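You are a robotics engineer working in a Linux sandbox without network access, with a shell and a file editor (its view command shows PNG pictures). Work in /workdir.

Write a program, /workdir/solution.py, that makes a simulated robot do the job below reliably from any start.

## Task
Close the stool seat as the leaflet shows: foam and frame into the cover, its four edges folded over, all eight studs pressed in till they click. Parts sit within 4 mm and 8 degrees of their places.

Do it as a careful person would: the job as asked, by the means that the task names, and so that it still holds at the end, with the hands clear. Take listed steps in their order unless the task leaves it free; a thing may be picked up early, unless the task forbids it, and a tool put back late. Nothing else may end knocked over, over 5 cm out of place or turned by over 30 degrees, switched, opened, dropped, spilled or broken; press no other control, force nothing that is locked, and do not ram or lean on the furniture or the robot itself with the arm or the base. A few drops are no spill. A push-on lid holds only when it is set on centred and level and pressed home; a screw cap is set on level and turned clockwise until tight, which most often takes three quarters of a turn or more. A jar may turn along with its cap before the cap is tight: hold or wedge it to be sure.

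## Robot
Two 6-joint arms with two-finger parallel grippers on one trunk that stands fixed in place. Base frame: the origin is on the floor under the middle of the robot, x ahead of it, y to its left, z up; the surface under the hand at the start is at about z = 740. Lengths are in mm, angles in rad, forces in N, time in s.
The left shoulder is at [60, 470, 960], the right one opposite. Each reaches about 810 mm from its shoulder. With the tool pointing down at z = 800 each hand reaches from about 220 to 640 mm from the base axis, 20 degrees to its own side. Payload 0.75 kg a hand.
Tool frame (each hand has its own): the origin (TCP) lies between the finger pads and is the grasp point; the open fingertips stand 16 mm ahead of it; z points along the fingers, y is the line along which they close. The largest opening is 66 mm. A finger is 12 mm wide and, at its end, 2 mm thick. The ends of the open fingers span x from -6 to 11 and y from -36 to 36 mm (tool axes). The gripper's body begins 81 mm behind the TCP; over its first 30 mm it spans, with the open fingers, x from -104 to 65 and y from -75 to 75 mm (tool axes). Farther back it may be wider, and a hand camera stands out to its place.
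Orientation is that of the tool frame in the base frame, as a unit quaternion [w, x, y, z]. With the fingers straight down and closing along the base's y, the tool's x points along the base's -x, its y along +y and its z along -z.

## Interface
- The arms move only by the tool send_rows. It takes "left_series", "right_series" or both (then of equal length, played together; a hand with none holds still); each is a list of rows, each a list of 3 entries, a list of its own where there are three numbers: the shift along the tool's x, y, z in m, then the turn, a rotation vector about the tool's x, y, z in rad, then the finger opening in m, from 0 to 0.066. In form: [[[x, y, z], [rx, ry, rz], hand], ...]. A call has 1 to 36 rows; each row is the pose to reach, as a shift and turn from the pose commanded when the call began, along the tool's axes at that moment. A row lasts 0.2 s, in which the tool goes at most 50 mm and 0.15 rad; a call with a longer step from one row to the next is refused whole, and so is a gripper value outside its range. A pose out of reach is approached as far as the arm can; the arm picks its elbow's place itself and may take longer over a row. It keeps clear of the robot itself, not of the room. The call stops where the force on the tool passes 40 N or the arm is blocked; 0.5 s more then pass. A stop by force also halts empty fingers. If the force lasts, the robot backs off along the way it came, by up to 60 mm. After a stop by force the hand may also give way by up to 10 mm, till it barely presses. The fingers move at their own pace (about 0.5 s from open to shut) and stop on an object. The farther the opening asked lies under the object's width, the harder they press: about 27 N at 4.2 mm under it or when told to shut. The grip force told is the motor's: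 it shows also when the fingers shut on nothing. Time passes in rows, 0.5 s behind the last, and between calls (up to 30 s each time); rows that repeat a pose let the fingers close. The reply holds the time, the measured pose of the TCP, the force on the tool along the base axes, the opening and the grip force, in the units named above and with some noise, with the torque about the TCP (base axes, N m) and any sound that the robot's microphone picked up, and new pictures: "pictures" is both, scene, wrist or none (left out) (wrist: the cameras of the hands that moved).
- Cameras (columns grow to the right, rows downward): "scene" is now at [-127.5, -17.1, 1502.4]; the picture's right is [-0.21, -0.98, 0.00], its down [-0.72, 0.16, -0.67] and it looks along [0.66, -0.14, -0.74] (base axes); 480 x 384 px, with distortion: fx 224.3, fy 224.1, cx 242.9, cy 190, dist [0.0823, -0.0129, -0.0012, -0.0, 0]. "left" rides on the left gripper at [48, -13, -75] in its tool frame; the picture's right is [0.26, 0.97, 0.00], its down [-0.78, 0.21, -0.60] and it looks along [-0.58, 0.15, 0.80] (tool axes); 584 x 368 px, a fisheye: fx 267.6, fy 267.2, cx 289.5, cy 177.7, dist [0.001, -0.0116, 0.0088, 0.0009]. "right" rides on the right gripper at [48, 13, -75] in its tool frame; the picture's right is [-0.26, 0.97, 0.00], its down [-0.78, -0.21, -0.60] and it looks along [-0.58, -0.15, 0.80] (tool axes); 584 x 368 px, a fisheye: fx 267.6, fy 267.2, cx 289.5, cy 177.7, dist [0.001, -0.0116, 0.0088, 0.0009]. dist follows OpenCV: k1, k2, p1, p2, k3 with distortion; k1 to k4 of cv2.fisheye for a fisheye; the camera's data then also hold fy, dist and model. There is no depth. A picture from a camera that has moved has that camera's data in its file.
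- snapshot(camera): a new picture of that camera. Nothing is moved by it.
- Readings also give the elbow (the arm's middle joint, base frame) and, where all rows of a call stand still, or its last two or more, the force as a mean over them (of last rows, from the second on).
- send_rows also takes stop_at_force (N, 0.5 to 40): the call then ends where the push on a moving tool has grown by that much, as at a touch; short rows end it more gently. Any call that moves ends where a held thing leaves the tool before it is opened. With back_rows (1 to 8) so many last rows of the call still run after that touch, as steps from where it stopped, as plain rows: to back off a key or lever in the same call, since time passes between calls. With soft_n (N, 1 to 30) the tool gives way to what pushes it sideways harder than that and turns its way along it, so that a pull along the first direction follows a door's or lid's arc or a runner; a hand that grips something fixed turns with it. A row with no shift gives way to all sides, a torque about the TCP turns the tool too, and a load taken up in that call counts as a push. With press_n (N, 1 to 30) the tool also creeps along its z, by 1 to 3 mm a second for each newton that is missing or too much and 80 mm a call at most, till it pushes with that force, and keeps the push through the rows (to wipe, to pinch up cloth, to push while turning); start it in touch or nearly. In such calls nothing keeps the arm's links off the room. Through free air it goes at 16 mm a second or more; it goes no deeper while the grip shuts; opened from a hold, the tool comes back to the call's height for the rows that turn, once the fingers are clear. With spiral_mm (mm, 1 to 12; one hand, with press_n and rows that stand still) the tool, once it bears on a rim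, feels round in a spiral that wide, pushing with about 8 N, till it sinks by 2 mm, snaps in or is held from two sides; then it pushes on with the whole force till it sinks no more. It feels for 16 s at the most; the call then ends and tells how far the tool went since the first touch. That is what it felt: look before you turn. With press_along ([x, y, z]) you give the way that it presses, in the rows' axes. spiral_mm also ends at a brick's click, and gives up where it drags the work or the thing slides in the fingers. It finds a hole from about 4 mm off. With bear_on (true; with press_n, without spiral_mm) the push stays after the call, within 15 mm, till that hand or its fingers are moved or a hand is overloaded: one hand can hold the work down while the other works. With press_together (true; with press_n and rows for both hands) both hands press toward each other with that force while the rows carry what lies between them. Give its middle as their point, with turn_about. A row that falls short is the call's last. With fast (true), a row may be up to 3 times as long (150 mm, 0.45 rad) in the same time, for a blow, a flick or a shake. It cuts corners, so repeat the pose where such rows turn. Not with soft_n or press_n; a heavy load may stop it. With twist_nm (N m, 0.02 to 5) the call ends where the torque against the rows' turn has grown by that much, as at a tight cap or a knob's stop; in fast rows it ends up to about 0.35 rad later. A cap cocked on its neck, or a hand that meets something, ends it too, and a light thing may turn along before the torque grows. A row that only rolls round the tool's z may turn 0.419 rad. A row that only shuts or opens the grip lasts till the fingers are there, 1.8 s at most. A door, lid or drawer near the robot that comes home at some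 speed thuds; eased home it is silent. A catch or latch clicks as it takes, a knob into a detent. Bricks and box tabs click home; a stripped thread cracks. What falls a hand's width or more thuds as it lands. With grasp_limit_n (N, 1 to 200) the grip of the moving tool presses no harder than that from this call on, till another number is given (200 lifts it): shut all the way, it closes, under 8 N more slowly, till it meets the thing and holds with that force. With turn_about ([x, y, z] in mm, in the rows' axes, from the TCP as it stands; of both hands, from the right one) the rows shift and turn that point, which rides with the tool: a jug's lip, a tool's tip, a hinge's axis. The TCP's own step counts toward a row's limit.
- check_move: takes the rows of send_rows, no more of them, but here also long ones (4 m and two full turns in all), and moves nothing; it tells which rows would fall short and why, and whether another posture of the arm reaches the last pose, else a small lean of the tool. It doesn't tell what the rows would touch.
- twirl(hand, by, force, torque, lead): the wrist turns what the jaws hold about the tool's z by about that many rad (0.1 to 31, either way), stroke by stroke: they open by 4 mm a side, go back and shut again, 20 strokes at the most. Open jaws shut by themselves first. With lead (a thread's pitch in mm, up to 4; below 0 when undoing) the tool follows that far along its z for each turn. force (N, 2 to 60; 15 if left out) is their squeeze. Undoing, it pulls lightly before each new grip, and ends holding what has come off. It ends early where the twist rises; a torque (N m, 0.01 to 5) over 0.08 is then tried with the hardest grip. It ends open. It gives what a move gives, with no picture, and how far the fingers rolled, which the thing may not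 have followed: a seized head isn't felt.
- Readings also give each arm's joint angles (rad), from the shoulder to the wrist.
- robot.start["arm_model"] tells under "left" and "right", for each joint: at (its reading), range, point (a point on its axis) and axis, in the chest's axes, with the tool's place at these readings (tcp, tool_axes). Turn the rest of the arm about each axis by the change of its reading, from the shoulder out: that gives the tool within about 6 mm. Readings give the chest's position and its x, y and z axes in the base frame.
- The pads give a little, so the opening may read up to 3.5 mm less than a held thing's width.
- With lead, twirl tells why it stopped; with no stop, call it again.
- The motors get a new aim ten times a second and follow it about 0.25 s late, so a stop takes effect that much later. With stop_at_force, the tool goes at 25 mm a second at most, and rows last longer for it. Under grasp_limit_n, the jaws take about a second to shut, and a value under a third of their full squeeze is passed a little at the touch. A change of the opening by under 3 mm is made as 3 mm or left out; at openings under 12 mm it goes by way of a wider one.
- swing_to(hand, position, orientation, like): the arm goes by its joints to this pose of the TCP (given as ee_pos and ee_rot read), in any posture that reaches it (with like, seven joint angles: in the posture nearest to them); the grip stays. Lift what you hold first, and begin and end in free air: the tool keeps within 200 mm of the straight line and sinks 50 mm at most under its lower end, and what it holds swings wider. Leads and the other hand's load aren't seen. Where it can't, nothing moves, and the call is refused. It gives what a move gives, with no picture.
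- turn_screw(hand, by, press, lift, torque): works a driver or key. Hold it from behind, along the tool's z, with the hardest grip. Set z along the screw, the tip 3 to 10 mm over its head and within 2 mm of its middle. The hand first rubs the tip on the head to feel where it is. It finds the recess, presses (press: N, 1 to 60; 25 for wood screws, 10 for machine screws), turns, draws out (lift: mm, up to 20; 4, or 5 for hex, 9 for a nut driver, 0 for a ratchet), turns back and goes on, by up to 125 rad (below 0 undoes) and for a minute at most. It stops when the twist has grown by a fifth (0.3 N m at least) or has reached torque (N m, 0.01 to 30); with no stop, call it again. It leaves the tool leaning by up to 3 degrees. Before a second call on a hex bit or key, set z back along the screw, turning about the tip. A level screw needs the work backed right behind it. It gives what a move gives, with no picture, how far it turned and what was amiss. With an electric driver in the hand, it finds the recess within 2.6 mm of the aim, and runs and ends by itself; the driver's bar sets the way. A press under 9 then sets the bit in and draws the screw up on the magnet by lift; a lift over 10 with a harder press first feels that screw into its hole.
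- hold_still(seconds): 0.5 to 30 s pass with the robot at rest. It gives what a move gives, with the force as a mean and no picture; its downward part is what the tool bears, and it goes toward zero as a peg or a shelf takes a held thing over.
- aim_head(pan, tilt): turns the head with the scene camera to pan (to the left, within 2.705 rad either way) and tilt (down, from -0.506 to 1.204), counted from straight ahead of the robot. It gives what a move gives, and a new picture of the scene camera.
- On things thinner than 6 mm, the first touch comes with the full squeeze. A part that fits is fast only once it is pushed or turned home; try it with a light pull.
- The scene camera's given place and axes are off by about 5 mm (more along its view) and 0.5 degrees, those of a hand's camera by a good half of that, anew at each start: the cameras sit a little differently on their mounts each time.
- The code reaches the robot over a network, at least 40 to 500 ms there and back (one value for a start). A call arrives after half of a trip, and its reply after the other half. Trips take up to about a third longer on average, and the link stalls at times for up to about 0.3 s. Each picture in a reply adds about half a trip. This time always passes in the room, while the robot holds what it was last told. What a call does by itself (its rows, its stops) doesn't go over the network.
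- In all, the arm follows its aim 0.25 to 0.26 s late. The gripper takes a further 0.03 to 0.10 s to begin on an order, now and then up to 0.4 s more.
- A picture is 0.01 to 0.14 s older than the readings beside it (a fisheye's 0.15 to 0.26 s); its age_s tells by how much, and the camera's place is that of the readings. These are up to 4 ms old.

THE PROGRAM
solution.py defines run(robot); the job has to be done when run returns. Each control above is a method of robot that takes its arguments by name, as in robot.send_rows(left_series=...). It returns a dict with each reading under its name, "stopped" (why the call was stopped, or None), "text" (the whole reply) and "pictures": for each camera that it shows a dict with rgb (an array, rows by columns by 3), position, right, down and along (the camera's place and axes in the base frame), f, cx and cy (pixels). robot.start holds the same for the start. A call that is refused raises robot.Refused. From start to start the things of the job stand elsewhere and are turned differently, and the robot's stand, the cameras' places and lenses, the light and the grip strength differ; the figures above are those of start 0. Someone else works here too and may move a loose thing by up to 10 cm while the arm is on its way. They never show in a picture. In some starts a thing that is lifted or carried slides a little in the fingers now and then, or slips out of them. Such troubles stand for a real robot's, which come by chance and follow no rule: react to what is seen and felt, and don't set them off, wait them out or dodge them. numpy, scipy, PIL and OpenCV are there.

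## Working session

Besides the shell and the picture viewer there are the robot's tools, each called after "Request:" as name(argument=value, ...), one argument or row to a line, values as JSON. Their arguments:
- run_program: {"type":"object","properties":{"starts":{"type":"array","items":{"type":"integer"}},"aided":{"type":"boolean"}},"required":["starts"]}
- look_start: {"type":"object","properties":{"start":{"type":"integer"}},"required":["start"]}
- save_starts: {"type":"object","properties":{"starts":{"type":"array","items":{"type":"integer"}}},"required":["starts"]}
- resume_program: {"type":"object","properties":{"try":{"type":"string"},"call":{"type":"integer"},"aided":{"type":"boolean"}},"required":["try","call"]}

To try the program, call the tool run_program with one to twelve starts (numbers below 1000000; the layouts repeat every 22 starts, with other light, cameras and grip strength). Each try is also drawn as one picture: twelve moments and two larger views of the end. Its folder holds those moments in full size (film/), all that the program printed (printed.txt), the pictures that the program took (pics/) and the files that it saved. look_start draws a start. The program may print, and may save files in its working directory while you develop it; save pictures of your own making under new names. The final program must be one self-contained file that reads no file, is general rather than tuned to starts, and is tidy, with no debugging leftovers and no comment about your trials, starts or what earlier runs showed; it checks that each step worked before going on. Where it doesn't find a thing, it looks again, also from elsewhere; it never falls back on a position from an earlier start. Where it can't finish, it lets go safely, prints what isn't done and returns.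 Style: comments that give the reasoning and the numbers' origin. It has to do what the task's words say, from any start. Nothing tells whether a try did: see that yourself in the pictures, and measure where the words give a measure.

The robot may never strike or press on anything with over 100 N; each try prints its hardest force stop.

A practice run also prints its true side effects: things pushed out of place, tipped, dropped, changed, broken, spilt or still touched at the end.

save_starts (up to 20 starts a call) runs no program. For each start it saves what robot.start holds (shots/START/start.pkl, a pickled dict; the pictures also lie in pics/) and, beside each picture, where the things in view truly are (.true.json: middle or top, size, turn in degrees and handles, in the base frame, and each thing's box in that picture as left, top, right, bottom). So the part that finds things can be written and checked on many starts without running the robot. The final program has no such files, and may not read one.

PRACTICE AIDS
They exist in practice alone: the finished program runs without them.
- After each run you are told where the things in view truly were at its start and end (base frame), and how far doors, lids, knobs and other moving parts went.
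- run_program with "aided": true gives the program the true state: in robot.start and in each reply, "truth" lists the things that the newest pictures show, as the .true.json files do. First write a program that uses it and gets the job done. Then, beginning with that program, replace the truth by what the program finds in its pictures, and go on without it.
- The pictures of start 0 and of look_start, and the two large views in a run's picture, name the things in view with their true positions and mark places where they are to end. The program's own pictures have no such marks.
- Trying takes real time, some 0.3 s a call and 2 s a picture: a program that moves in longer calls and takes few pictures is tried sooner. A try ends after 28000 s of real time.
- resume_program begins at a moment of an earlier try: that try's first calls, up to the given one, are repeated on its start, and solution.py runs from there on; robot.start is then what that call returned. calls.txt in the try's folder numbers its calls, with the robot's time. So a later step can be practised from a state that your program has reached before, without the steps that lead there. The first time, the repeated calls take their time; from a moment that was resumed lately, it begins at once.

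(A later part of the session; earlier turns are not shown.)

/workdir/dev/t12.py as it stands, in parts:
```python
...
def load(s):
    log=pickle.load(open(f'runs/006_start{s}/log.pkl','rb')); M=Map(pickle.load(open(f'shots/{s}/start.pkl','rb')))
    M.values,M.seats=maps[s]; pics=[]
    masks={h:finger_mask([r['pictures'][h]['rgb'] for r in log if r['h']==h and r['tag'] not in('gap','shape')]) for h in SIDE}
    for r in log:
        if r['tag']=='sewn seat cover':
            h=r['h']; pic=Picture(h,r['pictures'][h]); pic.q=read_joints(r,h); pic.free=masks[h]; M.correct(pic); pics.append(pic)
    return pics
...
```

```bash
cd /workdir; cat src/60_cell.py
```

```text
# ---------------------------------------------------------------- the workplace

VIEW = unit(np.array([-0.33, 0.0, 0.94]))       # the middle of the view past the open fingers
# Where the things can be: the middle and the reach of the field, and the turns (degrees).
BETWEEN = level(420, 0, 0), (190, 640), range(0, 180, 5)        # the base plate and the leaflet
FIELDS = {"cover": BETWEEN, "foam": BETWEEN, "frame": BETWEEN,
          "leaflet": (level(690, 0, 0), (190, 320), range(-25, 25, 5)),
          "block left": (level(600, 300, 0), (180, 220), range(0, 180, 6)),
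          "block right": (level(600, -380, 0), (180, 220), range(0, 180, 6))}
PARTS = ("cover", "foam", "frame")


def kind(name):
    return name.split()[0]


class Stud:
    """A loose stud, or a dark spot that may be one."""

    def __init__(self, pose, sure, pin=0):
        self.pose, self.sure = pose, sure
        self.pin = pin          # how many edge points of its pin have been seen from near


class Cell:
    """The robot and what it knows of the things around it."""

    def __init__(self, robot):
        self.robot = robot
        self.map = Map(robot.start)
        self.arms = {hand: Arm(robot, hand, self.map) for hand in SIDE}
        self.things = {}                # each thing's pose, as last seen
        self.inside = []                # the parts that are in the cover
        self.frame_seat = Pose(p=SEATS["frame"] * UP)       # the frame's pose in the cover's axes
        self.folded = set()             # the cover's edges that are
        self.studs = []                 # those that are loose
        self.filled = set()             # the holes that have a stud
        self.wall = -612.0              # its y; the nearest it can be, until it is seen
        self.random = np.random.default_rng(0)

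    def other(self, arm):
        return self.arms["left" if arm.hand == "right" else "right"]

    # ------------------------------------------------------------ what is in the way

    def pose(self, name):
        return next((a.pose * a.held for a in self.arms.values() if a.holds == name), self.things[name])

    def boxes(self, name):
        pose = self.pose(name)
        if name == "leaflet":       # the board, and the stand behind it
            return [box(pose * Pose(rot_y(30 * DEG)), (-3, -211, 0), (8, 211, 303)),
                    box(pose, (100, -211, 0), (200, 211, 170))]
        if name != "cover":
            x, y, z = SIZES[kind(name)]
            return [box(pose, (-x, -y, 0), (x, y, z))]
        framed = "frame" in self.inside
        found = [box(pose, (-HINGE[0], -HINGE[1], 0), (*HINGE, SEATS["frame"] + 2 if self.inside else 4))]
        for k in range(4):
            side, out, half = pose * quarter(k), HINGE[k % 2], HINGE[1 - k % 2]
            top = SEAT_TOP if k in self.folded else FRAME_TOP if framed else RIM
            found.append(box(side, (WINDOW[k % 2] if framed else out - 3, -half, 0), (out, half, top)))
            if k not in self.folded:
                found.append(box(side * Pose(rot_y(OPEN), (out, 0, RIM)), (-42, 6 - half, 12), (0, half - 6, 18)))
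        return found

    def obstacles(self, arm=None, without=()):
        """All that an arm has to keep clear of, the other arm included."""
        boxes = TRUNK + [box(FLOOR, (-500, -2000, 0), (2000, self.wall, 1500))]
        boxes += [] if "table" in without else [TABLE_TOP]
        boxes += [b for name in self.things if name not in without and not (arm and arm.holds == name)
                  for b in self.boxes(name)]
        balls = [arm_balls(a.hand, a.q, a.balls(loaded=False)) for a in self.arms.values()
                 if a is not arm and a not in without]
        if "studs" not in without:
            balls += [moved_balls(STUD_BALLS, stud.pose) for stud in self.studs if stud not in without]
            balls += [np.r_[self.things["cover"](HOLES[k] + SUNK * UP), 10.5] for k in self.filled]
        return Obstacles(boxes, balls)

    def floor(self, points):
        """The height of what a stud would rest on at these places."""
        z = np.full(len(points), TABLE)
        for name, pose in self.things.items():
            apart = np.abs((~pose)(points)[:, :2])
            if kind(name) == "block":
                z[(apart < SIZES["block"][:2]).all(1)] += SIZES["block"][2]
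            elif name == "cover":
                z[(apart < HINGE).all(1)] = TABLE + SEAT_TOP
                z[(apart < WINDOW).all(1)] = TABLE + SEATS["frame"] + 2
        return z

    # ------------------------------------------------------------ going places

    def cost(self, arm, tools, balls, obstacles, margin=8.0, finger_margin=None):
        """How awkward and tight some tool poses are for an arm; infinite where one won't do."""
        path = []
        for tool in tools:
            path.append(inverse(arm.hand, tool))
            if not within_range(path[-1]):
                return np.inf
        spare = np.inf
        for q in path:
            gaps = obstacles.gaps(arm_balls(arm.hand, q, balls)) - margin
            gaps[:20] += 0 if finger_margin is None else margin - finger_margin
            spare = min(spare, gaps.min())
            if spare < 0:
                return np.inf
        return max(map(awkward, path)) + 2 / (1 + spare)

    def travel(self, arm, tool, without=()):
        """Goes to a pose by the shortest of some routes that keep clear."""
        obstacles, balls = self.obstacles(arm, without), arm.balls()

        def clearance(q):
            return obstacles.gaps(arm_balls(arm.hand, q, balls)).min()

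        def clear(a, b):
            """20 mm are kept for lag and corner cutting, less only near a tight end."""
            for q in np.linspace(a, b, int(np.abs((b - a) * JOINT_REACH).sum() / 18) + 2)[::-1]:
                away = [np.abs((q - end) * JOINT_REACH).sum() for end in (start, goal)]
                if clearance(q) < min(20, *(c - 1 + 0.1 * d for c, d in zip(at_ends, away))):
                    return False
            return True

        start, goal = arm.q, arm.joints(tool)
        at_ends = clearance(start), clearance(goal)
        for route in self.routes(arm.hand, start, goal):
            if all(clear(a, b) for a, b in zip(route, route[1:])):
                return arm.follow([q for a, b in zip(route, route[1:]) for q in np.linspace(a, b, 9)[1:]], 32)
        raise Trouble("no clear way for the %s arm" % arm.hand)

    def routes(self, hand, start, goal):
        """The direct way, ways with the ends lifted or drawn back, then ways round at random."""
        def off(q, up, back):
            tool = forward(hand, q)
            return inverse(hand, tool + (up * UP - back * heading(bearing(tool.p - shoulder(hand)))))

        yield [start, goal]
        shifts = [(0, 0), (50, 0), (60, 60), (130, 30), (130, 130), (220, 100)]
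        pairs = sorted(itertools.product(shifts, shifts), key=np.sum)[1:]
        lifted = [[start, off(start, *a), off(goal, *b), goal] for a, b in pairs]
        lifted = [route for route in lifted if all(q is not None for q in route)]
        yield from lifted
        for _ in range(300 if lifted else 0):
            route = lifted[self.random.integers(len(lifted))]
            via = (route[1] + route[2]) / 2 + self.random.normal([0, -0.3, 0, 0, 0, 0], 0.35)
            if within_range(via):
                yield route[:2] + [via] + route[2:]

    def park(self, *arms):
        """In front of its shoulder and high, an arm hides little from the head's camera."""
        for arm in arms or self.arms.values():
            tool = Pose(tool_axes(0), [330, -440 * SIDE[arm.hand], 1010])
            if arm.pose.apart(tool, 100) > 50:
                self.travel(arm, tool)

    def views(self, arm, target, distances, count, leans=(-30, 40), margin=30):
        """Random tool poses, in reach and in the clear, from which the camera looks at a point."""
        obstacles, balls, seat = self.obstacles(arm), arm.balls(), self.map.seat(arm.hand)
        for _ in range(count):
            turn, lean, tip, distance = self.random.uniform(*zip((-100, 100), leans, (-25, 25), distances))
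            R = tool_axes(bearing(target - shoulder(arm.hand)) + turn * DEG, lean * DEG) @ rot(tip * DEG * OUT)
            tool = pinned(R, seat.p + distance * VIEW, target)
            if self.cost(arm, [tool], balls, obstacles, margin) < np.inf:
                yield tool

    def in_view(self, arm, tool, points, obstacles):
        """Which points the hand's camera would show clear of the fingers and of obstacles."""
        camera = tool * self.map.seat(arm.hand)
        X = unit((~camera)(points))
        # The picture spans 60 degrees aside and 35 upward; the fingers begin 8 above its middle.
        shown = (X[:, 2] > 0.6) & (X[:, 1] > -0.55) & ((X[:, 1] < -0.14) | (np.abs(X[:, 0] + 0.05) < 0.22))
        shown[shown] = ~obstacles.hide(camera.p, points[shown])
        return shown

    # ------------------------------------------------------------ seeing the parts

    def outline(self, name):
        if name != "cover":
            return OUTLINES[kind(name)]
        parts = [edge_outline(k, k in self.folded) for k in range(4)]
        if "frame" in self.inside:      # its holes lie under the edges, so only its window counts
            parts.append(joined([rectangle(WINDOW, 20, -1, 8)], INSIDE).moved(self.frame_seat))
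        return joined(parts)

    def fit(self, pic, name, around, span, turns, degrees=0.7, outline=None):
        """Searches a picture for a thing around a pose. Gives the best fit, if that is good."""
        outline = outline or self.outline(name)
        grey = pic.rgb @ np.float32(COLOURS.get(kind(name), (1, 0, 0)))
        hiding = self.obstacles(self.arms.get(pic.name), (name, "table", "studs"))
        loose = INSIDE if name == "cover" and "frame" in self.inside and pic.fisheye else None
        if pic.fisheye:
            cell, tries, reaches, mm, tilt = 4.0, 3, (12, 8, 5, 3, 2, 2), 6 * degrees, degrees
        else:       # from the head, height and tilt cannot be told
            cell, tries, reaches, mm, tilt = 6.0, 6, (4, 3, 2, 2), [6, 6, 0.3], 0.03
        best = None
        for guess in search(pic, grey, outline, around, span, np.array(turns) * DEG, cell, tries):
            shown = outline.only(~hiding.hide(pic.camera.p, guess(outline.points + UP)))
            if len(shown.points) < 20:
                continue
            fit = Fit(pic, grey, shown, guess, reaches, mm, [tilt, tilt, 2], loose=loose)
            if best is None or fit.count > best.count:
                best = fit
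            if pic.fisheye and fit.share > 0.85:
                break
        enough = (0.2 if pic.fisheye else 0.3) * len(outline.points)
        return best if best and best.share > 0.6 and best.count > enough else None

    def enter(self, name, fit):
        """Takes a thing's pose from a fit. The parts look the same when turned half round."""
        half_turn = name == "cover" and fit.pose.yaw < 0
        self.things[name] = fit.pose * quarter(2 * half_turn)
        if len(fit.x) > 7 and (fit.good & (fit.part == INSIDE)).sum() > 20:
            self.frame_seat = level(*fit.x[7:], 0) * self.frame_seat

    def resting(self, name):
        """A thing's last pose, made level on the table again."""
        pose = self.things[name]
        return level(*pose.p[:2], pose.yaw)

    def sight(self, pic, name, span=16):
        """Updates a thing from a hand picture, if it is within span of where it was."""
        turn = min(span // 15 * 3, 15)
        fit = self.fit(pic, name, self.resting(name), (span, span), range(-turn, turn + 1, 3))
        if fit:
            self.enter(name, fit)
        return fit

    def overview(self):
        return self.map.correct(Picture("scene", self.robot.snapshot(camera="scene")["pictures"]["scene"]))

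    def locate(self, *names):
        """Finds things anew: from the head, else with the arms out of its way, else from a hand."""
        pic = self.overview()
        for name in names:
            fit = self.fit(pic, name, *FIELDS[name])
            if not fit:
                self.park()
                pic = self.overview()
                fit = self.fit(pic, name, *FIELDS[name]) or self.seek(name)
            self.enter(name, fit)
        return pic

    def seek(self, name):
        """Looks along a thing's field from high above, with the hands that are free."""
        field, span, turns = FIELDS[name]
        for y in sorted(np.arange(-480, 481, 160), key=lambda y: abs(y - self.things.get(name, field).p[1])):
            arm, around = self.arms["left" if y > 0 else "right"], field + [0, y - field.p[1], 0]
            tool = None if arm.holds else next(self.views(arm, around.p, (380, 450), 300, margin=80), None)
            if tool:
                self.travel(arm, tool)
                fit = self.fit(arm.look(), name, around, (span[0], 110), turns, degrees=3)
                if fit:
                    return fit
        raise Trouble("the %s is not to be seen" % name)

    def confirm(self, arm, name, within=12.0):
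        """Looks at a thing from where the hand is. A plan made for another place is given up."""
        before, pic = self.things[name], arm.look()
        fit = self.sight(pic, name)
        if not fit or self.things[name].apart(before, 150) > within:
            raise Trouble("the %s is not where it was" % name)
        return fit

    def see_room(self, pic):
        """Finds the blocks, and the wall on the right, where the table's purple ends."""
        for name in ("block left", "block right"):
            fit = self.fit(pic, name, *FIELDS[name])
            if fit:
                self.enter(name, fit)
        ys = np.arange(-580, -800, -4.0)
        points = grid(np.arange(250, 850, 10.0), ys, [TABLE])
        tint = sample(np.log((pic.rgb[..., 2] + 5) / (pic.rgb[..., 1] + 5)), pic.project(points))
        fall = -gaussian_filter1d(tint.reshape(-1, len(ys)), 1.5, order=1)
        # The wall shows along the whole table; an arm or a part covers under half of that.
        self.wall = ys[np.median(fall, 0).argmax()] + 6

    # ------------------------------------------------------------ seeing the studs

    def note_studs(self, pic, reach=340):
        """Replaces what is known of the studs by what a hand picture shows within reach."""
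        def plain(points):
            """Whether a head at each point would show whole."""
            uv, rim = pic.project(points)[:, None], 11 * pic.scale(points)[:, None, None] * RING
            shown = sample(pic.free, uv + rim, cv2.INTER_NEAREST).all(1) & (pic.f[0] < reach * pic.scale(points))
            shown[shown] = ~hiding.hide(pic.camera.p, points[shown])
            return shown

        hiding = self.obstacles(self.arms[pic.name], ("studs",))
        points = grid(np.arange(190, 860, 2.0), np.arange(self.wall + 10, 500, 2.0), [0.0])
        points = points[np.linalg.norm(points[:, :2] - pic.camera.p[:2], axis=1) < reach]
        points[:, 2] = self.floor(points) + 15
        seated = self.things["cover"](HOLES[sorted(self.filled)] + SUNK * UP)
        found = []
        for spot, share in itertools.islice(dark_spots(pic, points[pic.shows(points)]), 25):
            if not plain(spot[None])[0] or (cdist([spot], seated) < 16).any():
                continue
            fit, pin = make_out_stud(pic, spot, spot[2] - 15), 0
            for old in self.studs:      # what was seen of its pin before holds, if it fits as well
                if old.pin and np.linalg.norm(old.pose.p - fit.pose.p) < 18:
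                    again = fit_stud(pic, along_ray(pic, old.pose, fit.pose.p), 4, [3, 3, 0.01])
                    if again.score > fit.score - 3:
                        fit, pin = again, old.pin
            if fit.score > 22:
                pin = max(pin, (fit.good & (fit.part == 1)).sum() * (pic.scale(spot) > 1))
                found.append((fit.score, Stud(fit.pose, True, pin)))
            elif share > 0.7:
                found.append((0, Stud(Pose(p=spot), False)))
        new = []
        for _, stud in sorted(found, key=lambda pair: -pair[0]):    # two heads are at least 17 mm apart
            if all(np.linalg.norm(stud.pose.p - s.pose.p) > 15 for s in new):
                new.append(stud)
        self.studs = new + [old for old in self.studs if not plain(old.pose.p[None])[0]
                            and all(np.linalg.norm(old.pose.p - s.pose.p) > 15 for s in new)]
        return new

    def sweep(self, wanted, views):
        """Looks over the table, each time at most of what is still unseen, until enough studs are known."""
        points = grid(np.arange(215, 830, 30.0), np.arange(self.wall + 30, 480, 30.0), [0.0])
        points[:, 2] = self.floor(points) + 12
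        weights = np.where(points[:, 0] > 480, 1, 0.2)      # they are laid out behind the parts
        for _ in range(views):
            if sum(stud.sure for stud in self.studs) >= wanted or not weights.any():
                return
            options = []
            for arm in (a for a in self.arms.values() if not a.holds):
                hiding = self.obstacles(arm, ("studs",))
                for target in points[self.random.choice(len(points), 40, p=weights / weights.sum())]:
                    for tool in self.views(arm, target, (220, 280), 6, (-5, 35)):
                        near = np.linalg.norm(points - tool(self.map.seat(arm.hand).p), axis=1) < 325
                        options.append((self.in_view(arm, tool, points, hiding) & near, arm, tool))
            if options:
                shown, arm, tool = max(options, key=lambda option: weights[option[0]].sum())
                weights[shown] = 0
                arm.grip(66)
                self.travel(arm, tool)
                self.note_studs(arm.look())

    # ------------------------------------------------------------ the first look round

    def survey(self):
        """Finds the things from the head, calibrates each arm by them, and looks for the studs."""
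        self.robot.aim_head(pan=0.0, tilt=0.85)
        for arm in self.arms.values():
            arm.grip(66)
            self.park(arm)
            arm.resync()
        self.see_room(self.locate(*PARTS, "leaflet"))
        anchors = self.anchor({})
        for arm in self.arms.values():
            for _ in range(3):      # a part that is moved meanwhile spoils the round
                before, count = anchors, len(self.map.sightings)
                self.calibrate(arm, {name: key for name, (key, _) in anchors.items()})
                anchors = self.anchor(anchors, count)
                if all(anchors[name] is before[name] for name in PARTS):
                    break
        self.see_room(self.locate(*PARTS, "leaflet"))
        self.sweep(len(HOLES), 6)

    def anchor(self, anchors, count=None):
        """Gives each part's key in the map, and its pose before the head's camera.

        A part that has moved gets a new key, and the sightings after the first count are dropped."""
        anchors, pic = dict(anchors), self.locate(*PARTS)
        for name in PARTS:
            fit = self.fit(pic, name, self.resting(name), (6, 6), [0])
            if fit is None:
                raise Trouble("the %s does not show well from the head" % name)
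            if name not in anchors or np.linalg.norm(fit.relative.p - anchors[name][1].p) > 3:
                if count is not None:
                    self.map.forget_since(count)
                anchors[name], count = ((name, len(self.map.values)), fit.relative), None
                self.map.note(pic, fit, anchors[name][0])
        return anchors

    def see_fingers(self, pic):
        """The fingertips in the picture tell how the camera sits on the hand."""
        tool = pic.camera * ~self.map.seat(pic.name)
        fits = [Fit(pic, pic.rgb[..., 0], finger_outline(pic.gap), tool * Pose(p=shift), (14, 10, 6, 4, 2, 2),
                    3, 0.3, free=np.ones_like(pic.free))
                for shift in np.vstack([np.zeros(3), 3.5 * np.eye(3), -3.5 * np.eye(3)])]
        best = max(fits, key=lambda fit: fit.count)
        if best.count > 0.9 * len(best.seen):
            self.map.note(pic, best)
        return best.count > 0.9 * len(best.seen)

    def calibrate(self, arm, keys, count=8):
        """Looks at the two nearest parts from postures that differ as much as may be."""
        near = sorted(PARTS, key=lambda name: np.linalg.norm(self.things[name].p - shoulder(arm.hand)))[:2]
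        # The arm may as yet be 40 mm from where it is read.
        choices = [[arm.joints(tool) for tool in self.views(arm, self.things[name](40 * UP), (220, 330), 300,
                                                             (-30, 25), 60)] for name in near]
        picked = [arm.q]
        for k in range(count):
            picked.append(max(choices[k % 2] or choices[0], key=lambda q: np.linalg.norm(
                (picked - q) * [2, 2, 1.5, 1, 1.3, 0.7], axis=1).min()))
        del picked[0]
        fingers = 0
        for k in range(count):
            self.travel(arm, forward(arm.hand, picked.pop(np.abs(picked - arm.q).max(1).argmin())))
            pic = arm.look()
            fingers += fingers < 2 and self.see_fingers(pic)
            for name in near:
                arm.mask(pic, 5 if fingers else 20)
                if pic.shows(self.things[name](self.outline(name).points)).mean() > 0.45:
                    span, turn = (60, 12) if k < 3 else (24, 6)
                    around = level(*self.map.values[keys[name]])
                    fit = self.fit(pic, name, around, (span, span), range(-turn, turn + 1, 3), 3)
                    if fit and fit.count > 0.3 * len(fit.seen):
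                        self.map.note(pic, fit, keys[name])
                        self.things[name] = level(*self.map.values[keys[name]])
        self.park(arm)
```

```bash
cd /workdir; cat src/70_parts.py; cat dev/lib.py dev/runner.py dev/pl.py; cat solution.py
```

```text
# ---------------------------------------------------------------- foam, frame and edges

# The cover's working place: both arms reach all of it, and a finger has room
# between its front edge and the base plate.
HOME = level(388, 0, 90 * DEG)
# For the studs to be pressed, each arm has to reach the far side of the back rail.
NEAR_HOME = level(358, 0, 90 * DEG)
GRIP_GAPS = {"foam": 48, "frame": 66}
# The fingertips' way round a hinge (outward, up): in under the edge, over the top, down onto it.
FOLD = [(57, 0), (47, 1), (41, 9), (33, 20), (24, 28), (13, 32), (-3, 32), (-15, 27), (-22, 20), (-25, 15)]


def best(options, lack):
    """The rest of the option whose first entry, its cost, is lowest."""
    option = min(options, key=lambda option: option[0], default=[np.inf])
    if option[0] == np.inf:
        raise Trouble(lack)
    return option[1:]


def part_grips(name):
    """Costs and tool poses, in the part's axes, for taking it."""
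    if name == "foam":      # by the bridge between its two holes, half way down
        for k, lean in itertools.product((1, 3), range(10, 41, 6)):
            R = tool_axes(0, lean * DEG)
            yield ((lean - 22) / 25) ** 2, quarter(k) * pinned(R, TIP, [0.3 * lean, 0, 21])
    else:                   # by the middle of a rail, with the tips above the cover's wall
        for k, way, lean in itertools.product(range(4), (1, -1), (0, 15, -15)):
            middle = (SIZES["frame"][k % 2] + WINDOW[k % 2]) / 2
            R = tool_axes(way * 90 * DEG, lean * DEG)
            yield abs(lean) / 20 + (k % 2 == 0), quarter(k) * pinned(R, TIP, [middle, 0, 8])


def seat(cover, name, half_turns):
    return cover * Pose(p=SEATS[name] * UP) * quarter(2 * half_turns)


class Upholsterer(Cell):
    """Puts foam and frame into the cover and folds its edges."""

    # ------------------------------------------------------------ moving the cover

    def room_toward(self, goal):
        """The pose nearest to a goal to which the cover can slide without meeting a thing."""
        cover, wall = self.resting("cover"), rectangle(HINGE, 15, 1, 0).points
        obstacles = self.obstacles(without=("cover", "table", "studs", *self.arms.values()))

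        def spare(pose):
            return obstacles.gaps(np.c_[pose(wall), np.zeros(len(wall))]).min()

        for y, x in itertools.product(np.linspace(1, 0, 11), (1, 0.5, 0)):
            pose = Pose(goal.R, cover.p + (goal.p - cover.p) * [x, y, 0])
            if all(spare(cover.toward(pose, s)) > min(25, spare(cover) - 2) for s in (0.5, 1)):
                return pose
        return cover

    def pull_cover(self):
        """Draws the empty cover home, by two fingertips against the inside of one wall after another."""
        for _ in range(4):
            cover, goal = self.resting("cover"), self.room_toward(HOME)
            k = int(np.argmax([(~(cover * quarter(k)))(goal.p)[0] for k in range(4)]))
            side = cover * quarter(k)
            way = (~side)(goal.p)[0]
            if way < 12:
                return
            end = Pose(goal.R @ quarter(k).R, side(way * OUT))
            options = []
            for arm in (a for a in self.arms.values() if not a.holds):
                obstacles = self.obstacles(arm, ("cover",))
                for lean, roll in itertools.product(range(-15, 36, 10), (0, np.pi)):
                    # The wall is 3 thick, and a fingertip reaches 5 beyond its middle.
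                    hook = pinned(tool_axes(0, lean * DEG) @ rot_z(roll), TIP, [HINGE[k % 2] - 8, 0, RIM - 15])
                    tools = [side * (hook + [-20, 0, 70]), side * (hook + [-20, 0, 0]), end * hook]
                    options.append((self.cost(arm, tools, hand_balls(arm.hand, 66), obstacles, 12)
                                    + abs(lean - 20) / 30, arm, hook))
            arm, hook = best(options, "no arm can draw the cover nearer")
            arm.grip(66)
            self.travel(arm, side * (hook + [-20, 0, 70]))
            self.confirm(arm, "cover")
            side = self.things["cover"] * quarter(k)
            arm.go(side * (hook + [-20, 0, 0]), pace=10)
            arm.go(side * hook, end * hook, pace=6, free=False)
            arm.go(end * (hook + [-12, 0, 0]), end * (hook + [-12, 0, 70]), pace=10)
            self.park(arm)
            self.locate("cover")

    def clamp(self, arm, hook, lift=False):
        """Shuts the fingers on a rail of the frame, from the window and from outside."""
        arm.grip(66)
        self.travel(arm, self.things["cover"] * hook + 45 * UP)
        self.confirm(arm, "cover")
        tool = self.things["cover"] * hook
        arm.reach(tool + 22 * UP, 6)
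        # Coming from below, the joints' friction bears the frame up instead of weighing on it.
        arm.go(tool + -5 * UP, pace=3)
        arm.go(tool, pace=2)
        if lift:
            arm.nudge(1.5 * UP)
        if not 46 < arm.grip(0) < 58:
            raise Trouble("the fingers missed the frame's rail")

    def unclamp(self, arm):
        arm.grip(66)
        arm.go(arm.pose + 45 * UP, pace=8, free=False)

    def drag_cover(self, goal, within):
        """Slides the cover by the frame that is in it."""
        for _ in range(3):
            cover, goal = self.resting("cover"), self.room_toward(goal)
            if cover.apart(goal, 200) < within:
                return
            options = []
            for arm in self.arms.values():
                obstacles = self.obstacles(arm, ("cover", self.other(arm)))
                for k, way, lean in itertools.product((1, 3), (0, np.pi), (0, 15, -15, -30)):
                    hook = pinned(tool_axes(way, lean * DEG), TIP, [0, (2 - k) * (99 if k in self.folded else 96), 55])
                    tools = [cover * hook + 45 * UP, cover * hook, goal * hook]
                    options.append((self.cost(arm, tools, hand_balls(arm.hand, 66), obstacles, 5), arm, hook))
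            arm, hook = best(options, "no arm can slide the cover")
            self.park(self.other(arm))
            self.clamp(arm, hook)
            arm.go(goal * ~self.resting("cover") * arm.pose, pace=4, free=False)
            self.things["cover"] = goal
            self.unclamp(arm)
            if not self.sight(arm.look(), "cover", 30):
                self.locate("cover")

    # ------------------------------------------------------------ foam and frame

    def seat_cost(self, arm, name, grip, cover):
        """The cost of laying a part into a cover with this grip, and the half turn that goes with it."""
        obstacles = self.obstacles(arm, ("cover", name, self.other(arm)))
        balls = hand_balls(arm.hand, GRIP_GAPS[name])
        return min((self.cost(arm, [seat(cover, name, k) * grip + z * UP for z in (0, 100)], balls, obstacles), k)
                   for k in (0, 1))

    def plan_part(self, name, cover):
        part, options = self.things[name], []
        for arm in self.arms.values():
            obstacles, balls = self.obstacles(arm, (name, self.other(arm))), hand_balls(arm.hand, GRIP_GAPS[name])
            for cost, grip in part_grips(name):
                tools = [part * grip, (part * grip).back(70), part * grip + 100 * UP]
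                cost += self.cost(arm, tools, balls, obstacles, 10, 3)
                if cost < np.inf:
                    options.append((cost + self.seat_cost(arm, name, grip, cover)[0], arm, grip))
        return best(options, "no grip takes the %s into the cover" % name)

    def take_part(self, name):
        self.locate(name, "cover")
        try:
            arm, grip = self.plan_part(name, self.things["cover"])
        except Trouble:
            if name == "foam":
                self.pull_cover()
            arm, grip = self.plan_part(name, HOME)
        arm.grip(GRIP_GAPS[name])
        self.travel(arm, (self.things[name] * grip).back(70))
        self.confirm(arm, name)
        arm.reach((self.things[name] * grip).back(32))
        self.confirm(arm, name, 6)
        tool = self.things[name] * grip
        arm.reach(tool.back(22), 6)
        arm.go(tool, pace=6)
        low, high = (10, 32) if name == "foam" else (45, 58)    # the bridge gives, the rail does not
        if not low < arm.grip(0) < high:
            raise Trouble("the fingers missed the %s" % name)
        arm.holds, arm.held = name, ~arm.pose * self.things[name]
        arm.go(tool + 3 * UP, tool + (self.way_out(name) + 3 * UP), pace=5, free=False)
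        arm.go(arm.pose + 105 * UP, pace=12)
        return arm

    def way_out(self, name):
        """The shift that frees a part from under the cover's edges, which it would lift."""
        part, cover = self.things[name], self.things["cover"]
        apart = (~cover)(part.p)[:2] / HINGE
        away = cover.R[:, np.abs(apart).argmax()] * np.sign(apart[np.abs(apart).argmax()]) * [1, 1, 0]
        rim = (~cover)(part(rectangle(SIZES[name], 0, 1, 0).points))[:, :2]
        for distance in range(0, 80, 5):        # the open edges stand out by 40 mm
            if (np.abs(rim + (distance * away @ cover.R)[:2]) - HINGE).max(1).min() > 48:
                break
        return distance * away

    def watch(self, watcher, name):
        """Brings the free hand to where it sees most of the cover and of the part over it."""
        cover = self.things["cover"]
        points = [self.pose(n)(self.outline(n).points[::3] + UP) for n in ("cover", name)]
        hiding = [self.obstacles(watcher, (n,)) for n in ("cover", name)]
        options = [(-np.prod([self.in_view(watcher, tool, *pair).mean() for pair in zip(points, hiding)]), tool)
                   for tool in self.views(watcher, cover(60 * UP), (280, 400), 500, (5, 40), 55)]
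        watcher.grip(66)
        self.travel(watcher, *best(options, "no place to watch from"))

    def see_load(self, arm, watcher, span):
        """Sees the cover and the held part in one picture, so that the arms' errors drop out."""
        pic = watcher.look()
        if not self.sight(pic, "cover", span):
            raise Trouble("the cover is not where it was")
        fit = self.fit(pic, arm.holds, self.pose(arm.holds), (span, span), range(-6, 7, 3), 1.5)
        if fit:
            arm.held = ~arm.pose * fit.pose
        return fit

    def put_in(self, name):
        arm = next((a for a in self.arms.values() if a.holds == name), None) or self.take_part(name)
        watcher = self.other(arm)
        if self.seat_cost(arm, name, ~arm.held, self.things["cover"])[0] == np.inf and name == "foam":
            self.pull_cover()
        cost, half_turns = self.seat_cost(arm, name, ~arm.held, self.things["cover"])
        if cost == np.inf:
            raise Trouble("the cover is out of the %s arm's reach" % arm.hand)

        def over(height):
            """The tool's pose with the part's underside that high in the cover's axes."""
            return seat(self.things["cover"], name, half_turns) * ~arm.held + (height - SEATS[name]) * UP

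        self.travel(arm, over(104))
        self.watch(watcher, name)
        if not self.see_load(arm, watcher, 30):
            raise Trouble("the %s does not show in the hand" % name)
        for height in (78, RIM + 8, RIM + 8, RIM + 8):      # over the open edges, then just over the wall
            arm.reach(over(height), 6, point=arm.held.p, lever=170)
            if not self.see_load(arm, watcher, 8) and height > RIM + 8:
                raise Trouble("the %s does not show in the hand" % name)
            if height == RIM + 8 and (over(height) * arm.held).apart(self.pose(name), 120) < 2:
                break
        arm.go(over(SEATS[name] - 2), pace=4, free=False)
        self.see_load(arm, watcher, 8)
        self.check_seated(name, ~self.things["cover"] * self.pose(name))
        self.park(watcher)
        if name == "foam":
            self.slide_home(arm)
        arm.grip(48 if name == "foam" else 60)
        del self.things[name]
        self.inside.append(name)
        arm.go(arm.pose.back(60), pace=8, free=False)
        self.park(arm)

    def check_seated(self, name, pose):
        """A part that rests on the wall is at least 5 mm high on that side, or 2 degrees aslant."""
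        if np.abs(pose.p[:2]).max() > 5 or pose.p[2] > SEATS[name] + 3 or pose.tilt > 3 * DEG:
            raise Trouble("the %s has not gone right into the cover" % name)

    def slide_home(self, arm):
        """The foam takes the cover along to its working place."""
        goal, cover = self.room_toward(HOME), self.resting("cover")
        tool = goal * ~cover * arm.pose + UP
        if cover.apart(goal, 200) > 6 and within_range(inverse(arm.hand, tool)):
            arm.go(tool, pace=5, free=False)
            self.things["cover"] = goal

    # ------------------------------------------------------------ the edges

    def inspect(self, arm):
        """Looks at the whole cover from above, and tells from the picture which edges are folded."""
        points = self.things["cover"](self.outline("cover").points[::3] + UP)
        hiding = self.obstacles(arm, ("cover", "studs"))
        arm.grip(66)
        self.travel(arm, *best([(awkward(arm.joints(tool)) / 20 - self.in_view(arm, tool, points, hiding).mean(), tool)
                                for tool in self.views(arm, self.things["cover"](60 * UP), (270, 340), 400, (-20, 10))],
                               "no place to look at the cover from"))
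        pic = arm.look()
        fit = self.sight(pic, "cover", 30)
        if not fit:
            raise Trouble("the cover is not where it was")
        for k in range(4):
            seen = fit.seen & (fit.part == k)
            if seen.sum() > 10 and fit.good[seen].mean() < 0.4:
                self.folded ^= {k}
                other = self.sight(pic, "cover")
                if not other or other.count <= fit.count:
                    self.folded -= {k}      # half way counts as open
        return pic

    def plan_fold(self, k):
        hinge = self.things["cover"] * quarter(k) * Pose(p=(HINGE[k % 2], 0, RIM))
        options = []
        for arm in self.arms.values():
            obstacles = self.obstacles(arm, ("cover", self.other(arm)))
            # The leans keep the finger's tapering side about upright against the edge.
            for (lean, roll), aside, along in itertools.product(
                    ((20, 0), (12, 180), (5, 180), (0, 180)), (0, 12, -12, 22, -22, 30, -30), (0, 40, -40)):
                R = rot(aside * DEG * OUT) @ tool_axes(np.pi, lean * DEG) @ rot_z(roll * DEG)
                hooks = [pinned(R, TIP, [out, along, up]) for out, up in [(57, 55), (57, 35)] + FOLD]
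                cost = self.cost(arm, [hinge * hooks[i] for i in (0, 2, -1)], hand_balls(arm.hand, 0), obstacles, 6)
                options.append((cost + abs(aside) / 30 + abs(along) / 100 + (20 - lean) / 50, arm, hooks))
        return best(options, "an edge is out of reach")

    def fold(self, k, deeper):
        """Lifts edge k over with the shut fingers and lays it onto the frame."""
        self.drag_cover(HOME, 25)
        arm, hooks = self.plan_fold(k)
        self.park(self.other(arm))
        self.inspect(arm)
        if k in self.folded:
            return
        hinge = self.things["cover"] * quarter(k) * Pose(p=(HINGE[k % 2], 0, RIM))
        tools = [hinge * (hook + [-next(deeper) if i == 4 else 0, 0, 0]) for i, hook in enumerate(hooks)]
        arm.grip(0)
        self.travel(arm, tools[0])
        arm.reach(tools[1], 8)
        arm.go(tools[2], pace=6)
        arm.go(*tools[3:-2], pace=5, free=False)
        arm.go(*tools[-2:], pace=2, free=False)
        self.folded.add(k)
        arm.go(tools[-1] + 45 * UP, pace=10, free=False)
        self.inspect(arm)
        if k not in self.folded:
            raise Trouble("the edge has not stayed down")


# dev helper: loads the program's parts into one namespace
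import glob,pickle,json,sys
for _f in sorted(glob.glob('/workdir/src/*.py')): exec(compile(open(_f).read(),_f,'exec'))
np.set_printoptions(precision=2,suppress=True,linewidth=170)
def save(n,im): cv2.imwrite(n,np.ascontiguousarray(np.clip(im,0,255).astype(np.uint8)[...,::-1]))
def zoom(im,k): return cv2.resize(np.clip(im,0,255).astype(np.uint8),None,fx=k,fy=k,interpolation=cv2.INTER_CUBIC)
def tile(ims,cols):
    h=max(i.shape[0] for i in ims);w=max(i.shape[1] for i in ims)
    W=np.zeros((h*((len(ims)+cols-1)//cols),w*min(cols,len(ims)),3),np.uint8)
    for k,i in enumerate(ims): W[h*(k//cols):h*(k//cols)+i.shape[0],w*(k%cols):w*(k%cols)+i.shape[1]]=np.clip(i,0,255)
    return W
def dots(im,uv,k,col,r=1):
    for u in np.reshape(uv,(-1,2)):
        if np.abs(u).max()<5000: cv2.circle(im,tuple(int(round(v)) for v in ((u+.5)*k-.5)*16),r*16,col,-1,cv2.LINE_AA,4)
def scatter(x,y,col=None,size=(520,400),title=''):
    x,y=np.asarray(x,float),np.asarray(y,float); im=np.full((size[1],size[0],3),255,np.uint8)
    lo=np.array([x.min(),y.min()]); hi=np.array([x.max(),y.max()])+1e-9
    P=lambda a,b:(int(45+(a-lo[0])/(hi[0]-lo[0])*(size[0]-60)),int(size[1]-25-(b-lo[1])/(hi[1]-lo[1])*(size[1]-45)))
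    for t in np.linspace(0,1,5):
        a,b=lo+t*(hi-lo); cv2.line(im,P(a,lo[1]),P(a,hi[1]),(220,)*3); cv2.line(im,P(lo[0],b),P(hi[0],b),(220,)*3)
        cv2.putText(im,'%.3g'%a,(P(a,0)[0]-15,size[1]-8),0,.4,(0,0,0)); cv2.putText(im,'%.3g'%b,(0,P(0,b)[1]),0,.4,(0,0,0))
    col=np.zeros(len(x)) if col is None else np.asarray(col,float); col=(col-col.min())/(np.ptp(col)+1e-9)
    for a,b,k in zip(x,y,col): cv2.circle(im,P(a,b),2,(int(255*k),0,int(255*(1-k))),-1)
    cv2.putText(im,title,(60,14),0,.5,(0,0,0)); return im
# dev wrapper: logs all calls, keeps checkpoints; experiments live in /workdir/dev/exp.py
import sys,os,time,traceback,types; sys.path.insert(0,'/workdir/dev')
import lib
from lib import *
class Rec:
    def __init__(s,robot): s.r=robot; s.start=robot.start; s.Refused=robot.Refused; s.log=[]; s.n=0; s.tag=''; s.truth={}; s.cell=None; s.note(robot.start)
    def note(s,r):
        for t in (r.get('truth') or []):
            if isinstance(t,dict) and 'name' in t: s.truth[t['name']]=t
    def __getattr__(s,name):
        f=getattr(s.r,name)
        def call(**k):
            r=f(**k); s.n+=1; s.note(r); s.log.append(dict(n=s.n,call=name,args=k,reply=r,tag=s.tag,aims={h:a.aim.copy() for h,a in s.cell.arms.items()} if s.cell else None)); return r
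        return call
def checkpoint(cell,name):
    r=cell.robot; cell.robot=None
    for a in cell.arms.values(): a.robot=None
    pickle.dump((cell,r.n),open(f'ck_{name}.pkl','wb')); cell.robot=r
    for a in cell.arms.values(): a.robot=r
    print('checkpoint',name,'call',r.n)
def restore(path,robot):
    cell,n=pickle.load(open(path,'rb')); cell.robot=robot
    if robot is not None: robot.n=n; robot.cell=cell
    for a in cell.arms.values():
        a.robot=robot
        if not hasattr(a,'way'): a.way=np.zeros(6); a.sag=np.zeros(6)
    return cell
def run(robot):
    r=Rec(robot); ns=dict(vars(lib)); ns.update(checkpoint=checkpoint,restore=restore); t=time.time()
    try:
        exec(open('/workdir/dev/helpers.py').read(),ns); exec(compile(open('/workdir/dev/exp.py').read(),'exp.py','exec'),ns); ns['experiment'](r)
    except Exception: traceback.print_exc(file=sys.stdout)
    pickle.dump(r.log,open('log.pkl','wb')); print('calls',r.n,'real %.0f s'%(time.time()-t))
import sys; sys.path.insert(0,'/workdir/dev')
from runner import *
def pics(L,c):
    if isinstance(L,str): L=pickle.load(open(f'/workdir/runs/{L}/log.pkl','rb'))
    out=[]
    for e in L:
        for h,d in (e['reply'].get('pictures') or {}).items():
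            p=Picture(h,d)
            if h!='scene':
                if h+'_finger_gap' not in e['reply']: continue
                p.q=read_joints(e['reply'],h); p.gap=e['reply'][h+'_finger_gap']
            p.n=e['n']; p.truth=e['reply'].get('truth'); p.tag=e.get('tag')
            if c is not None:
                c.map.correct(p)
                if h!='scene': c.arms[h].mask(p)
            out.append(p)
    return out
import sys; sys.path.insert(0,'/workdir/dev')
from runner import run
```

```bash
cd /workdir; cat dev/helpers.py; echo ------; cat dev/exp.py; ls runs | tail -50; cat dev/sheet.py
```

```text
def show(a,t=''):
    p,R=a.pose; snd=[l for l in a.reply['text'].split('\n') if 'sound' in l or 'hear' in l or 'click' in l]
    print(t,'tip',p+R@TIP,'F',a.force,'gap',a.width,a.reply[a.hand+'_grasp_force'],a.reply['stopped'] or '',snd or '')
def truth(robot,*names):
    for n,t in robot.truth.items():
        if any(k in n for k in names): print('   truth',n,t['centre'],t.get('yaw'),t.get('tilt'),t.get('now',''))
def extra(r):
    return {k:v for k,v in r.items() if k not in('text','pictures','truth','time_s','chest position','chest axes','head pan, tilt') and not k.startswith(('left_','right_')) and 'joints allow' not in k and v is not None}, [l for l in r['text'].split('\n') if not l.startswith(('left_','right_','chest','head pan','time_s')) and 'joints allow' not in l]
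def studs(r,near=None,d=40):
    return [(t['centre'],t['tilt']) for t in r['truth'] if t['name']=='seat stud' and (near is None or np.linalg.norm(np.array(t['centre'][:2])-near[:2])<d)]
def put(c,robot,hand,s,h,lean=30):
    "aided: stud at s into hole h"
    a=c.arms[hand]; sh=shoulder(hand); G=np.array([3,0,12.])
    s=np.r_[s,762.]; R=tool_axes(np.arctan2(*(s-sh)[1::-1]),lean*DEG); a.grip(40); p=s-R@G
    c.travel(a,inverse(hand,p-45*R[:,2]+35*UP,R)); a.reach(p-20*R[:,2]+10*UP,R)
    st=studs(a.look() and a.reply,s,15); 
    a.go(p,R,5); a.settle(p,R); a.grip(0); a.go(p+90*UP,R)
    for d in (0,15,-15,30,-30,45,-45,60,-60):
        R=tool_axes(np.arctan2(*(h-sh)[1::-1])+d*DEG*SIDE[hand],lean*DEG); p=h+22*UP-R@G; q=inverse(hand,p,R)
        if within_range(q) and q[4]>0.45: break
    c.travel(a,inverse(hand,p+40*UP,R)); a.reach(p+5*UP,R,5); a.look(); st=studs(a.reply,h)
    t=robot.truth['webbed stool frame']; ht=placed(HOLES,(*t['centre'][:2],t['yaw']*DEG),760); ht=ht[np.argmin(np.linalg.norm(ht-h,axis=1))]
    p[:2]+=(ht-st[0][0])[:2]; a.settle(p+4*UP,R)
    a.go(p-9*UP,R,2,free=False); a.grip(36); a.go(p+30*UP,R); a.look(); print('put',hand,st,ht,studs(a.reply,h))
    return (p+R@G)[:2]
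def state(robot,near=None):
    r=robot.snapshot(camera='scene'); d={t['name']:t for t in r['truth']}
    return [(n[:5],d[n]['centre'],d[n].get('tilt')) for n in d if 'frame' in n or 'foam' in n or 'seat cover' in n]+(studs(r,near) if near is not None else [])
def sh(a,t=''):
    p,R=a.pose; print(t,a.hand,'tip',p+R@TIP,'F',a.force,'gap',a.width,a.reply['stopped'] or '',a.reply.get('heard') or '')
def nudge(a,v,w=(0,0,0),n=2,**k):
    "adds a shift (mm) and turn (deg) about the tip to the command"
    p,R=forward(a.hand,a.aim); R2=rot(np.array(w)*DEG)@R; q=inverse(a.hand,p+R@TIP+v-R2@TIP,R2)
    return a.send(list(np.linspace(a.aim,q,n+1)[1:]),**k)
KJ=np.array([220,220,220,60,60,60.])
def press(c,a,top,R,far=False,top_force=24):
    p=top-R@TIP; hand=a.hand
    a.reach(p+20*UP,R,8); a.go(p+10*UP,R,4); a.go(p-3*UP,R,4,free=False); sh(a,'  touch'); f0=a.force.copy()
    J=jacobian(hand,a.q); J=J[:3]+np.cross(J[3:].T,R@TIP).T; d=-J[2]/1000/KJ
    for k in range(8):
        a.send([a.aim+2*d,a.aim+4*d]); sh(a,'   %d'%k); got=a.reply.get('heard')
        if got or a.force[2]>top_force: break
    a.go(p+22*UP,R,8,free=False); return got
def find(robot,near):
    s=studs(robot.snapshot(camera='scene'),np.array(near,float),14)
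    return np.r_[s[0][0][:2],821.] if s else np.r_[near[:2],821.]
def solo(c,robot,hand,near):
    a=c.arms[hand]; a.grip(0); top=find(robot,near); az=np.arctan2(*(top-shoulder(hand))[1::-1])
    for lean in (0,10,20,30,40):
        R=tool_axes(az,lean*DEG); q=inverse(hand,top+40*UP-R@TIP,R)
        if within_range(q): break
    c.travel(a,q); print('solo',hand,top,lean); return press(c,a,top,R)
def cover(c,robot):
    r=robot.snapshot(camera='scene'); t=robot.truth['sewn seat cover']; y=wrap(t['yaw']*DEG-np.pi/2,np.pi)+np.pi/2
    cv=np.r_[t['centre'][:2],y]; c.map.values[c.keys['cover']]=cv; return cv
def clamp(c,robot,hand,sx,sy,x=55,roll=0,lean=30):
    H=c.arms[hand]; cv=cover(c,robot); H.grip(66); tip=placed([x*sx,99*sy,55],cv)
    R=tool_axes(cv[2]+(sx<0)*np.pi,lean*DEG)@rot_z(np.pi); p=tip-R@TIP
    if not within_range(inverse(hand,p,R)): R=R@rot_z(np.pi); p=tip-R@TIP
    c.travel(H,inverse(hand,p+45*UP,R)); H.reach(p+22*UP,R,6); H.go(p-5*UP,R,3); sh(H,'down'); H.go(p,R,2); nudge(H,[0,0,1.5]); sh(H,'up')
    H.grip(0); sh(H,'clamped'); print(state(robot))
def unclamp(c,hand):
    H=c.arms[hand]; H.grip(66); p,R=H.pose; H.go(p+45*UP,R,8,free=False)
def duo(c,robot,hand,sx,sy,hole=(70,102),lean=35):
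    P=c.arms[hand]; cv=cover(c,robot); P.grip(0); top=find(robot,placed([hole[0]*sx,hole[1]*sy,0],cv))
    R=tool_axes(cv[2]+(sx>0)*np.pi,lean*DEG); c.travel(P,inverse(hand,top+35*UP-R@TIP,R)); print('duo',hand,top)
    got=press(c,P,top,R); print(state(robot)); return got
def resume(robot,ck,run,n):
    c=restore(ck,robot); robot.n=n
    L=[e for e in pickle.load(open(f'/workdir/runs/{run}/log.pkl','rb')) if e['n']<=n]
    for a in c.arms.values():
        a.take([e['reply'] for e in L if a.hand+'_ee_pos' in e['reply']][-1]); a.aim=L[-1]['aims'][a.hand]
    return c
------
def experiment(robot):
    c=Cell(robot); robot.cell=c; c.survey(); checkpoint(c,'survey'); robot.tag='over'; robot.snapshot(camera='scene')
    rng=np.random.default_rng(1)
    def known():
        S={}
        for e in robot.log:
            for t in e['reply'].get('truth') or []:
                if t['name']=='seat stud': S[tuple(t['centre'])]=t
        return list(S.values())
    for hand,a in c.arms.items():
        obs=c.obstacles(hand); balls=hand_balls(hand,66)
        def goto(X,lean,d,spread):
            for k in range(300):
                R=tool_axes(np.arctan2(*(X-shoulder(hand))[1::-1])+rng.uniform(-spread,spread)*DEG,rng.uniform(*lean)*DEG); q=c.view(hand,X,R,d)
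                if q is not None and obs.clearance(arm_balls(hand,q,balls))>25: c.travel(a,q); a.look(); return
            print('no view',hand,X)
        robot.tag='sweep'
        for y in ((-450,-180) if hand=='right' else (30,300)): goto(np.array([640,y,750.]),(15,30),300,15)
        robot.tag='close'
        S=[t for t in known() if (t['centre'][1]<0)==(hand=='right')]
        for t in sorted(S,key=lambda t:t['centre'][1]):
            odd=t['tilt']>5 or t['centre'][2]!=754
            for k in range(3 if odd else 1): goto(np.array(t['centre'],float),(22,45),175,50 if odd else 25)
        c.park(a)
    print([(t['centre'],t['tilt']) for t in known()])
002_start1
003_start3
004_start3
005_start3
006_start3
006_start7
007_start14
008_start14
009_start0
009_start3
010_start0
011_start3
012_start3
013_start3
014_start3
015_start3
016_start3
017_start3
018_start3
019_start3
020_start3
021_start3
022_start3
023_start3
024_start3
025_start3
026_start3
027_start3
028_start3
029_start3
030_start3
031_start3
032_start3
033_start3
034_start3
035_start3
036_start3
037_start3
038_start3
039_start19
039_start6
039_start8
039_start9
import sys
from PIL import Image, ImageDraw
def sheet(files,out,cols=3,scale=1.0):
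    ims=[Image.open(f).convert('RGB') for f in files]
    w=int(max(i.width for i in ims)*scale);h=int(max(i.height for i in ims)*scale)
    W=Image.new('RGB',(w*min(cols,len(ims)),h*((len(ims)+cols-1)//cols)))
    for k,i in enumerate(ims):
        if scale!=1: i=i.resize((int(i.width*scale),int(i.height*scale)),Image.LANCZOS)
        ImageDraw.Draw(i).text((3,3),files[k].split('/')[-1],fill=(255,255,0))
        W.paste(i,(w*(k%cols),h*(k//cols)))
    W.save(out)
if __name__=='__main__':
    sheet(sys.argv[4:],sys.argv[1],int(sys.argv[2]),float(sys.argv[3]))
```

```bash
cd /workdir; ls shots; ls shots/0 shots/0/pics; python3 - <<'E'
import json
d=json.load(open('/workdir/shots/0/pics/000_scene.true.json')) if True else None
print(json.dumps(d)[:2500])
E
```

```text
0
1
10
11
12
13
14
15
16
17
18
19
2
3
4
5
6
7
8
9
shots/0:
pics
start.pkl

shots/0/pics:
000_left.json
000_left.png
000_left.true.json
000_right.json
000_right.png
000_right.true.json
000_scene.json
000_scene.png
000_scene.true.json
{"time_s": 0.0, "things": [{"name": "sewn seat cover", "centre": [382.0, -153.0, 764.0], "size": [284.0, 254.0, 49.0], "yaw": -88.0, "tilt": 0, "foot_top_z": [740.0, 789.0], "box": [209, 185, 297, 257]}, {"name": "cored foam cushion", "centre": [388.0, 230.0, 760.0], "size": [270.0, 240.0, 40.0], "yaw": 6.0, "tilt": 0, "foot_top_z": [740.0, 780.0], "box": [108, 199, 189, 283]}, {"name": "webbed stool frame", "centre": [395.0, -487.0, 750.0], "size": [272.0, 242.0, 20.0], "yaw": -13.0, "tilt": 0, "foot_top_z": [740.0, 760.0], "box": [293, 179, 368, 233]}, {"name": "seat stud", "centre": [641.0, 48.0, 754.0], "size": [20.0, 20.0, 28.0], "yaw": -8.0, "tilt": 0, "foot_top_z": [740.0, 768.0], "box": [193, 178, 197, 185]}, {"name": "seat stud", "centre": [533.0, 244.0, 754.0], "size":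 [20.0, 20.0, 28.0], "yaw": 105.0, "tilt": 180, "foot_top_z": [740.0, 768.0]}, {"name": "seat stud", "centre": [635.0, 194.0, 754.0], "size": [20.0, 20.0, 28.0], "yaw": 98.0, "tilt": 0, "foot_top_z": [740.0, 768.0], "box": [160, 184, 164, 189]}, {"name": "seat stud", "centre": [711.0, 295.0, 754.0], "size": [20.0, 20.0, 28.0], "yaw": 6.0, "tilt": 0, "foot_top_z": [740.0, 768.0], "box": [137, 176, 142, 181]}, {"name": "seat stud", "centre": [688.0, -388.0, 754.0], "size": [20.0, 20.0, 28.0], "yaw": 44.0, "tilt": 0, "foot_top_z": [740.0, 768.0]}, {"name": "seat stud", "centre": [622.0, -252.0, 754.0], "size": [20.0, 20.0, 28.0], "yaw": 161.0, "tilt": 0, "foot_top_z": [740.0, 768.0]}, {"name": "seat stud", "centre": [735.0, -474.0, 754.0], "size": [20.0, 20.0, 28.0], "yaw": -68.0, "tilt": 0, "foot_top_z": [740.0, 768.0]}, {"name": "seat stud", "centre": [643.0, -310.0, 754.0], "size": [20.0, 20.0, 28.0], "yaw": 178.0, "tilt": 0, "foot_top_z": [740.0, 768.0]}, {"name": "notched rail", "centre": [468.0, 685.0, 764.0], "size": [117.0, 16.0, 48.0], "yaw": -90.0, "tilt": 0, "foot_top_z": [740.0, 788.0], "box": [-8, 233, 35, 250]}, {"name": "right cover edge", "centre": [389.0, -313.0, 790.0], "handles": [[389.0, -329.0, 803.0]], "moves": "turns", "axis": [1.0, 0.04, 0.0], "pivot": [388.0, -294.0, 789.0], "now": 132.0, "shut_open": [0.0, 140.0], "box": [275, 186, 303, 231]}, {"name": "long cleat", "centre": [403.0, 772.0, 746.0], "size": [236.0, 24.0, 12.0], "yaw": -90.0, "tilt": 0, "foot_top_z": [740.0, 752.0], "box": [-9, 254, 20, 268]}, {"name": "back cover edge", "centre": [527.0, -147.0, 790.0], "handles": [[543.0, -146.0, 803.0]], "moves": "turns", "axis": [-0.04, 1.0, 0.0], "pivot": [
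```

View /workdir/start0/pics/000_scene.png

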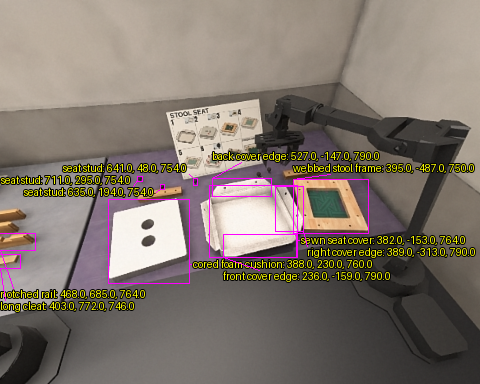

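```bash
cd /workdir; python3 - <<'E'
import json,glob
for s in range(20):
    T={}
    for f in glob.glob(f'shots/{s}/pics/*.true.json'):
        for t in json.load(open(f))['things']:
            T[(t['name'],tuple(t['centre']))]=t
    names=sorted(set(n for n,_ in T))
    extra=[(n,c[:2]) for (n,c),t in T.items() if not any(k in n for k in('seat','foam','frame','edge','leaflet'))]
    print(s,[(n.split()[-1],int(c[0]),int(c[1])) for n,c in extra])
E
```

```text
0 [('rail', 468, 685), ('cleat', 403, 772)]
1 [('block', 596, -360), ('block', 596, 300)]
2 [('block', 546, 300), ('block', 546, -360)]
3 [('rail', 418, 785), ('cleat', 353, 872), ('block', 546, -360)]
4 [('rail', 418, 785), ('cleat', 353, 872), ('block', 546, -360)]
5 [('block', 546, -360), ('block', 564, 286)]
6 [('block', 545, -429), ('block', 546, 250)]
7 [('block', 556, -370), ('block', 546, 300)]
8 [('rail', 468, 785), ('cleat', 403, 872), ('block', 577, -386)]
9 [('block', 596, 250), ('block', 596, -410)]
10 [('block', 546, 300), ('block', 546, -360)]
11 [('rail', 468, 735), ('cleat', 403, 822), ('block', 596, -410)]
12 [('rail', 468, 735), ('cleat', 403, 822), ('block', 596, -410)]
13 [('block', 546, -360), ('block', 546, 300)]
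14 [('block', 546, -360), ('block', 546, 300)]
15 [('block', 546, -360)]
16 [('rail', 468, 735), ('cleat', 403, 822), ('block', 596, -410)]
17 [('rail', 468, 735), ('cleat', 403, 822), ('block', 596, -410)]
18 [('block', 546, -360)]
19 [('block', 596, -360)]
```

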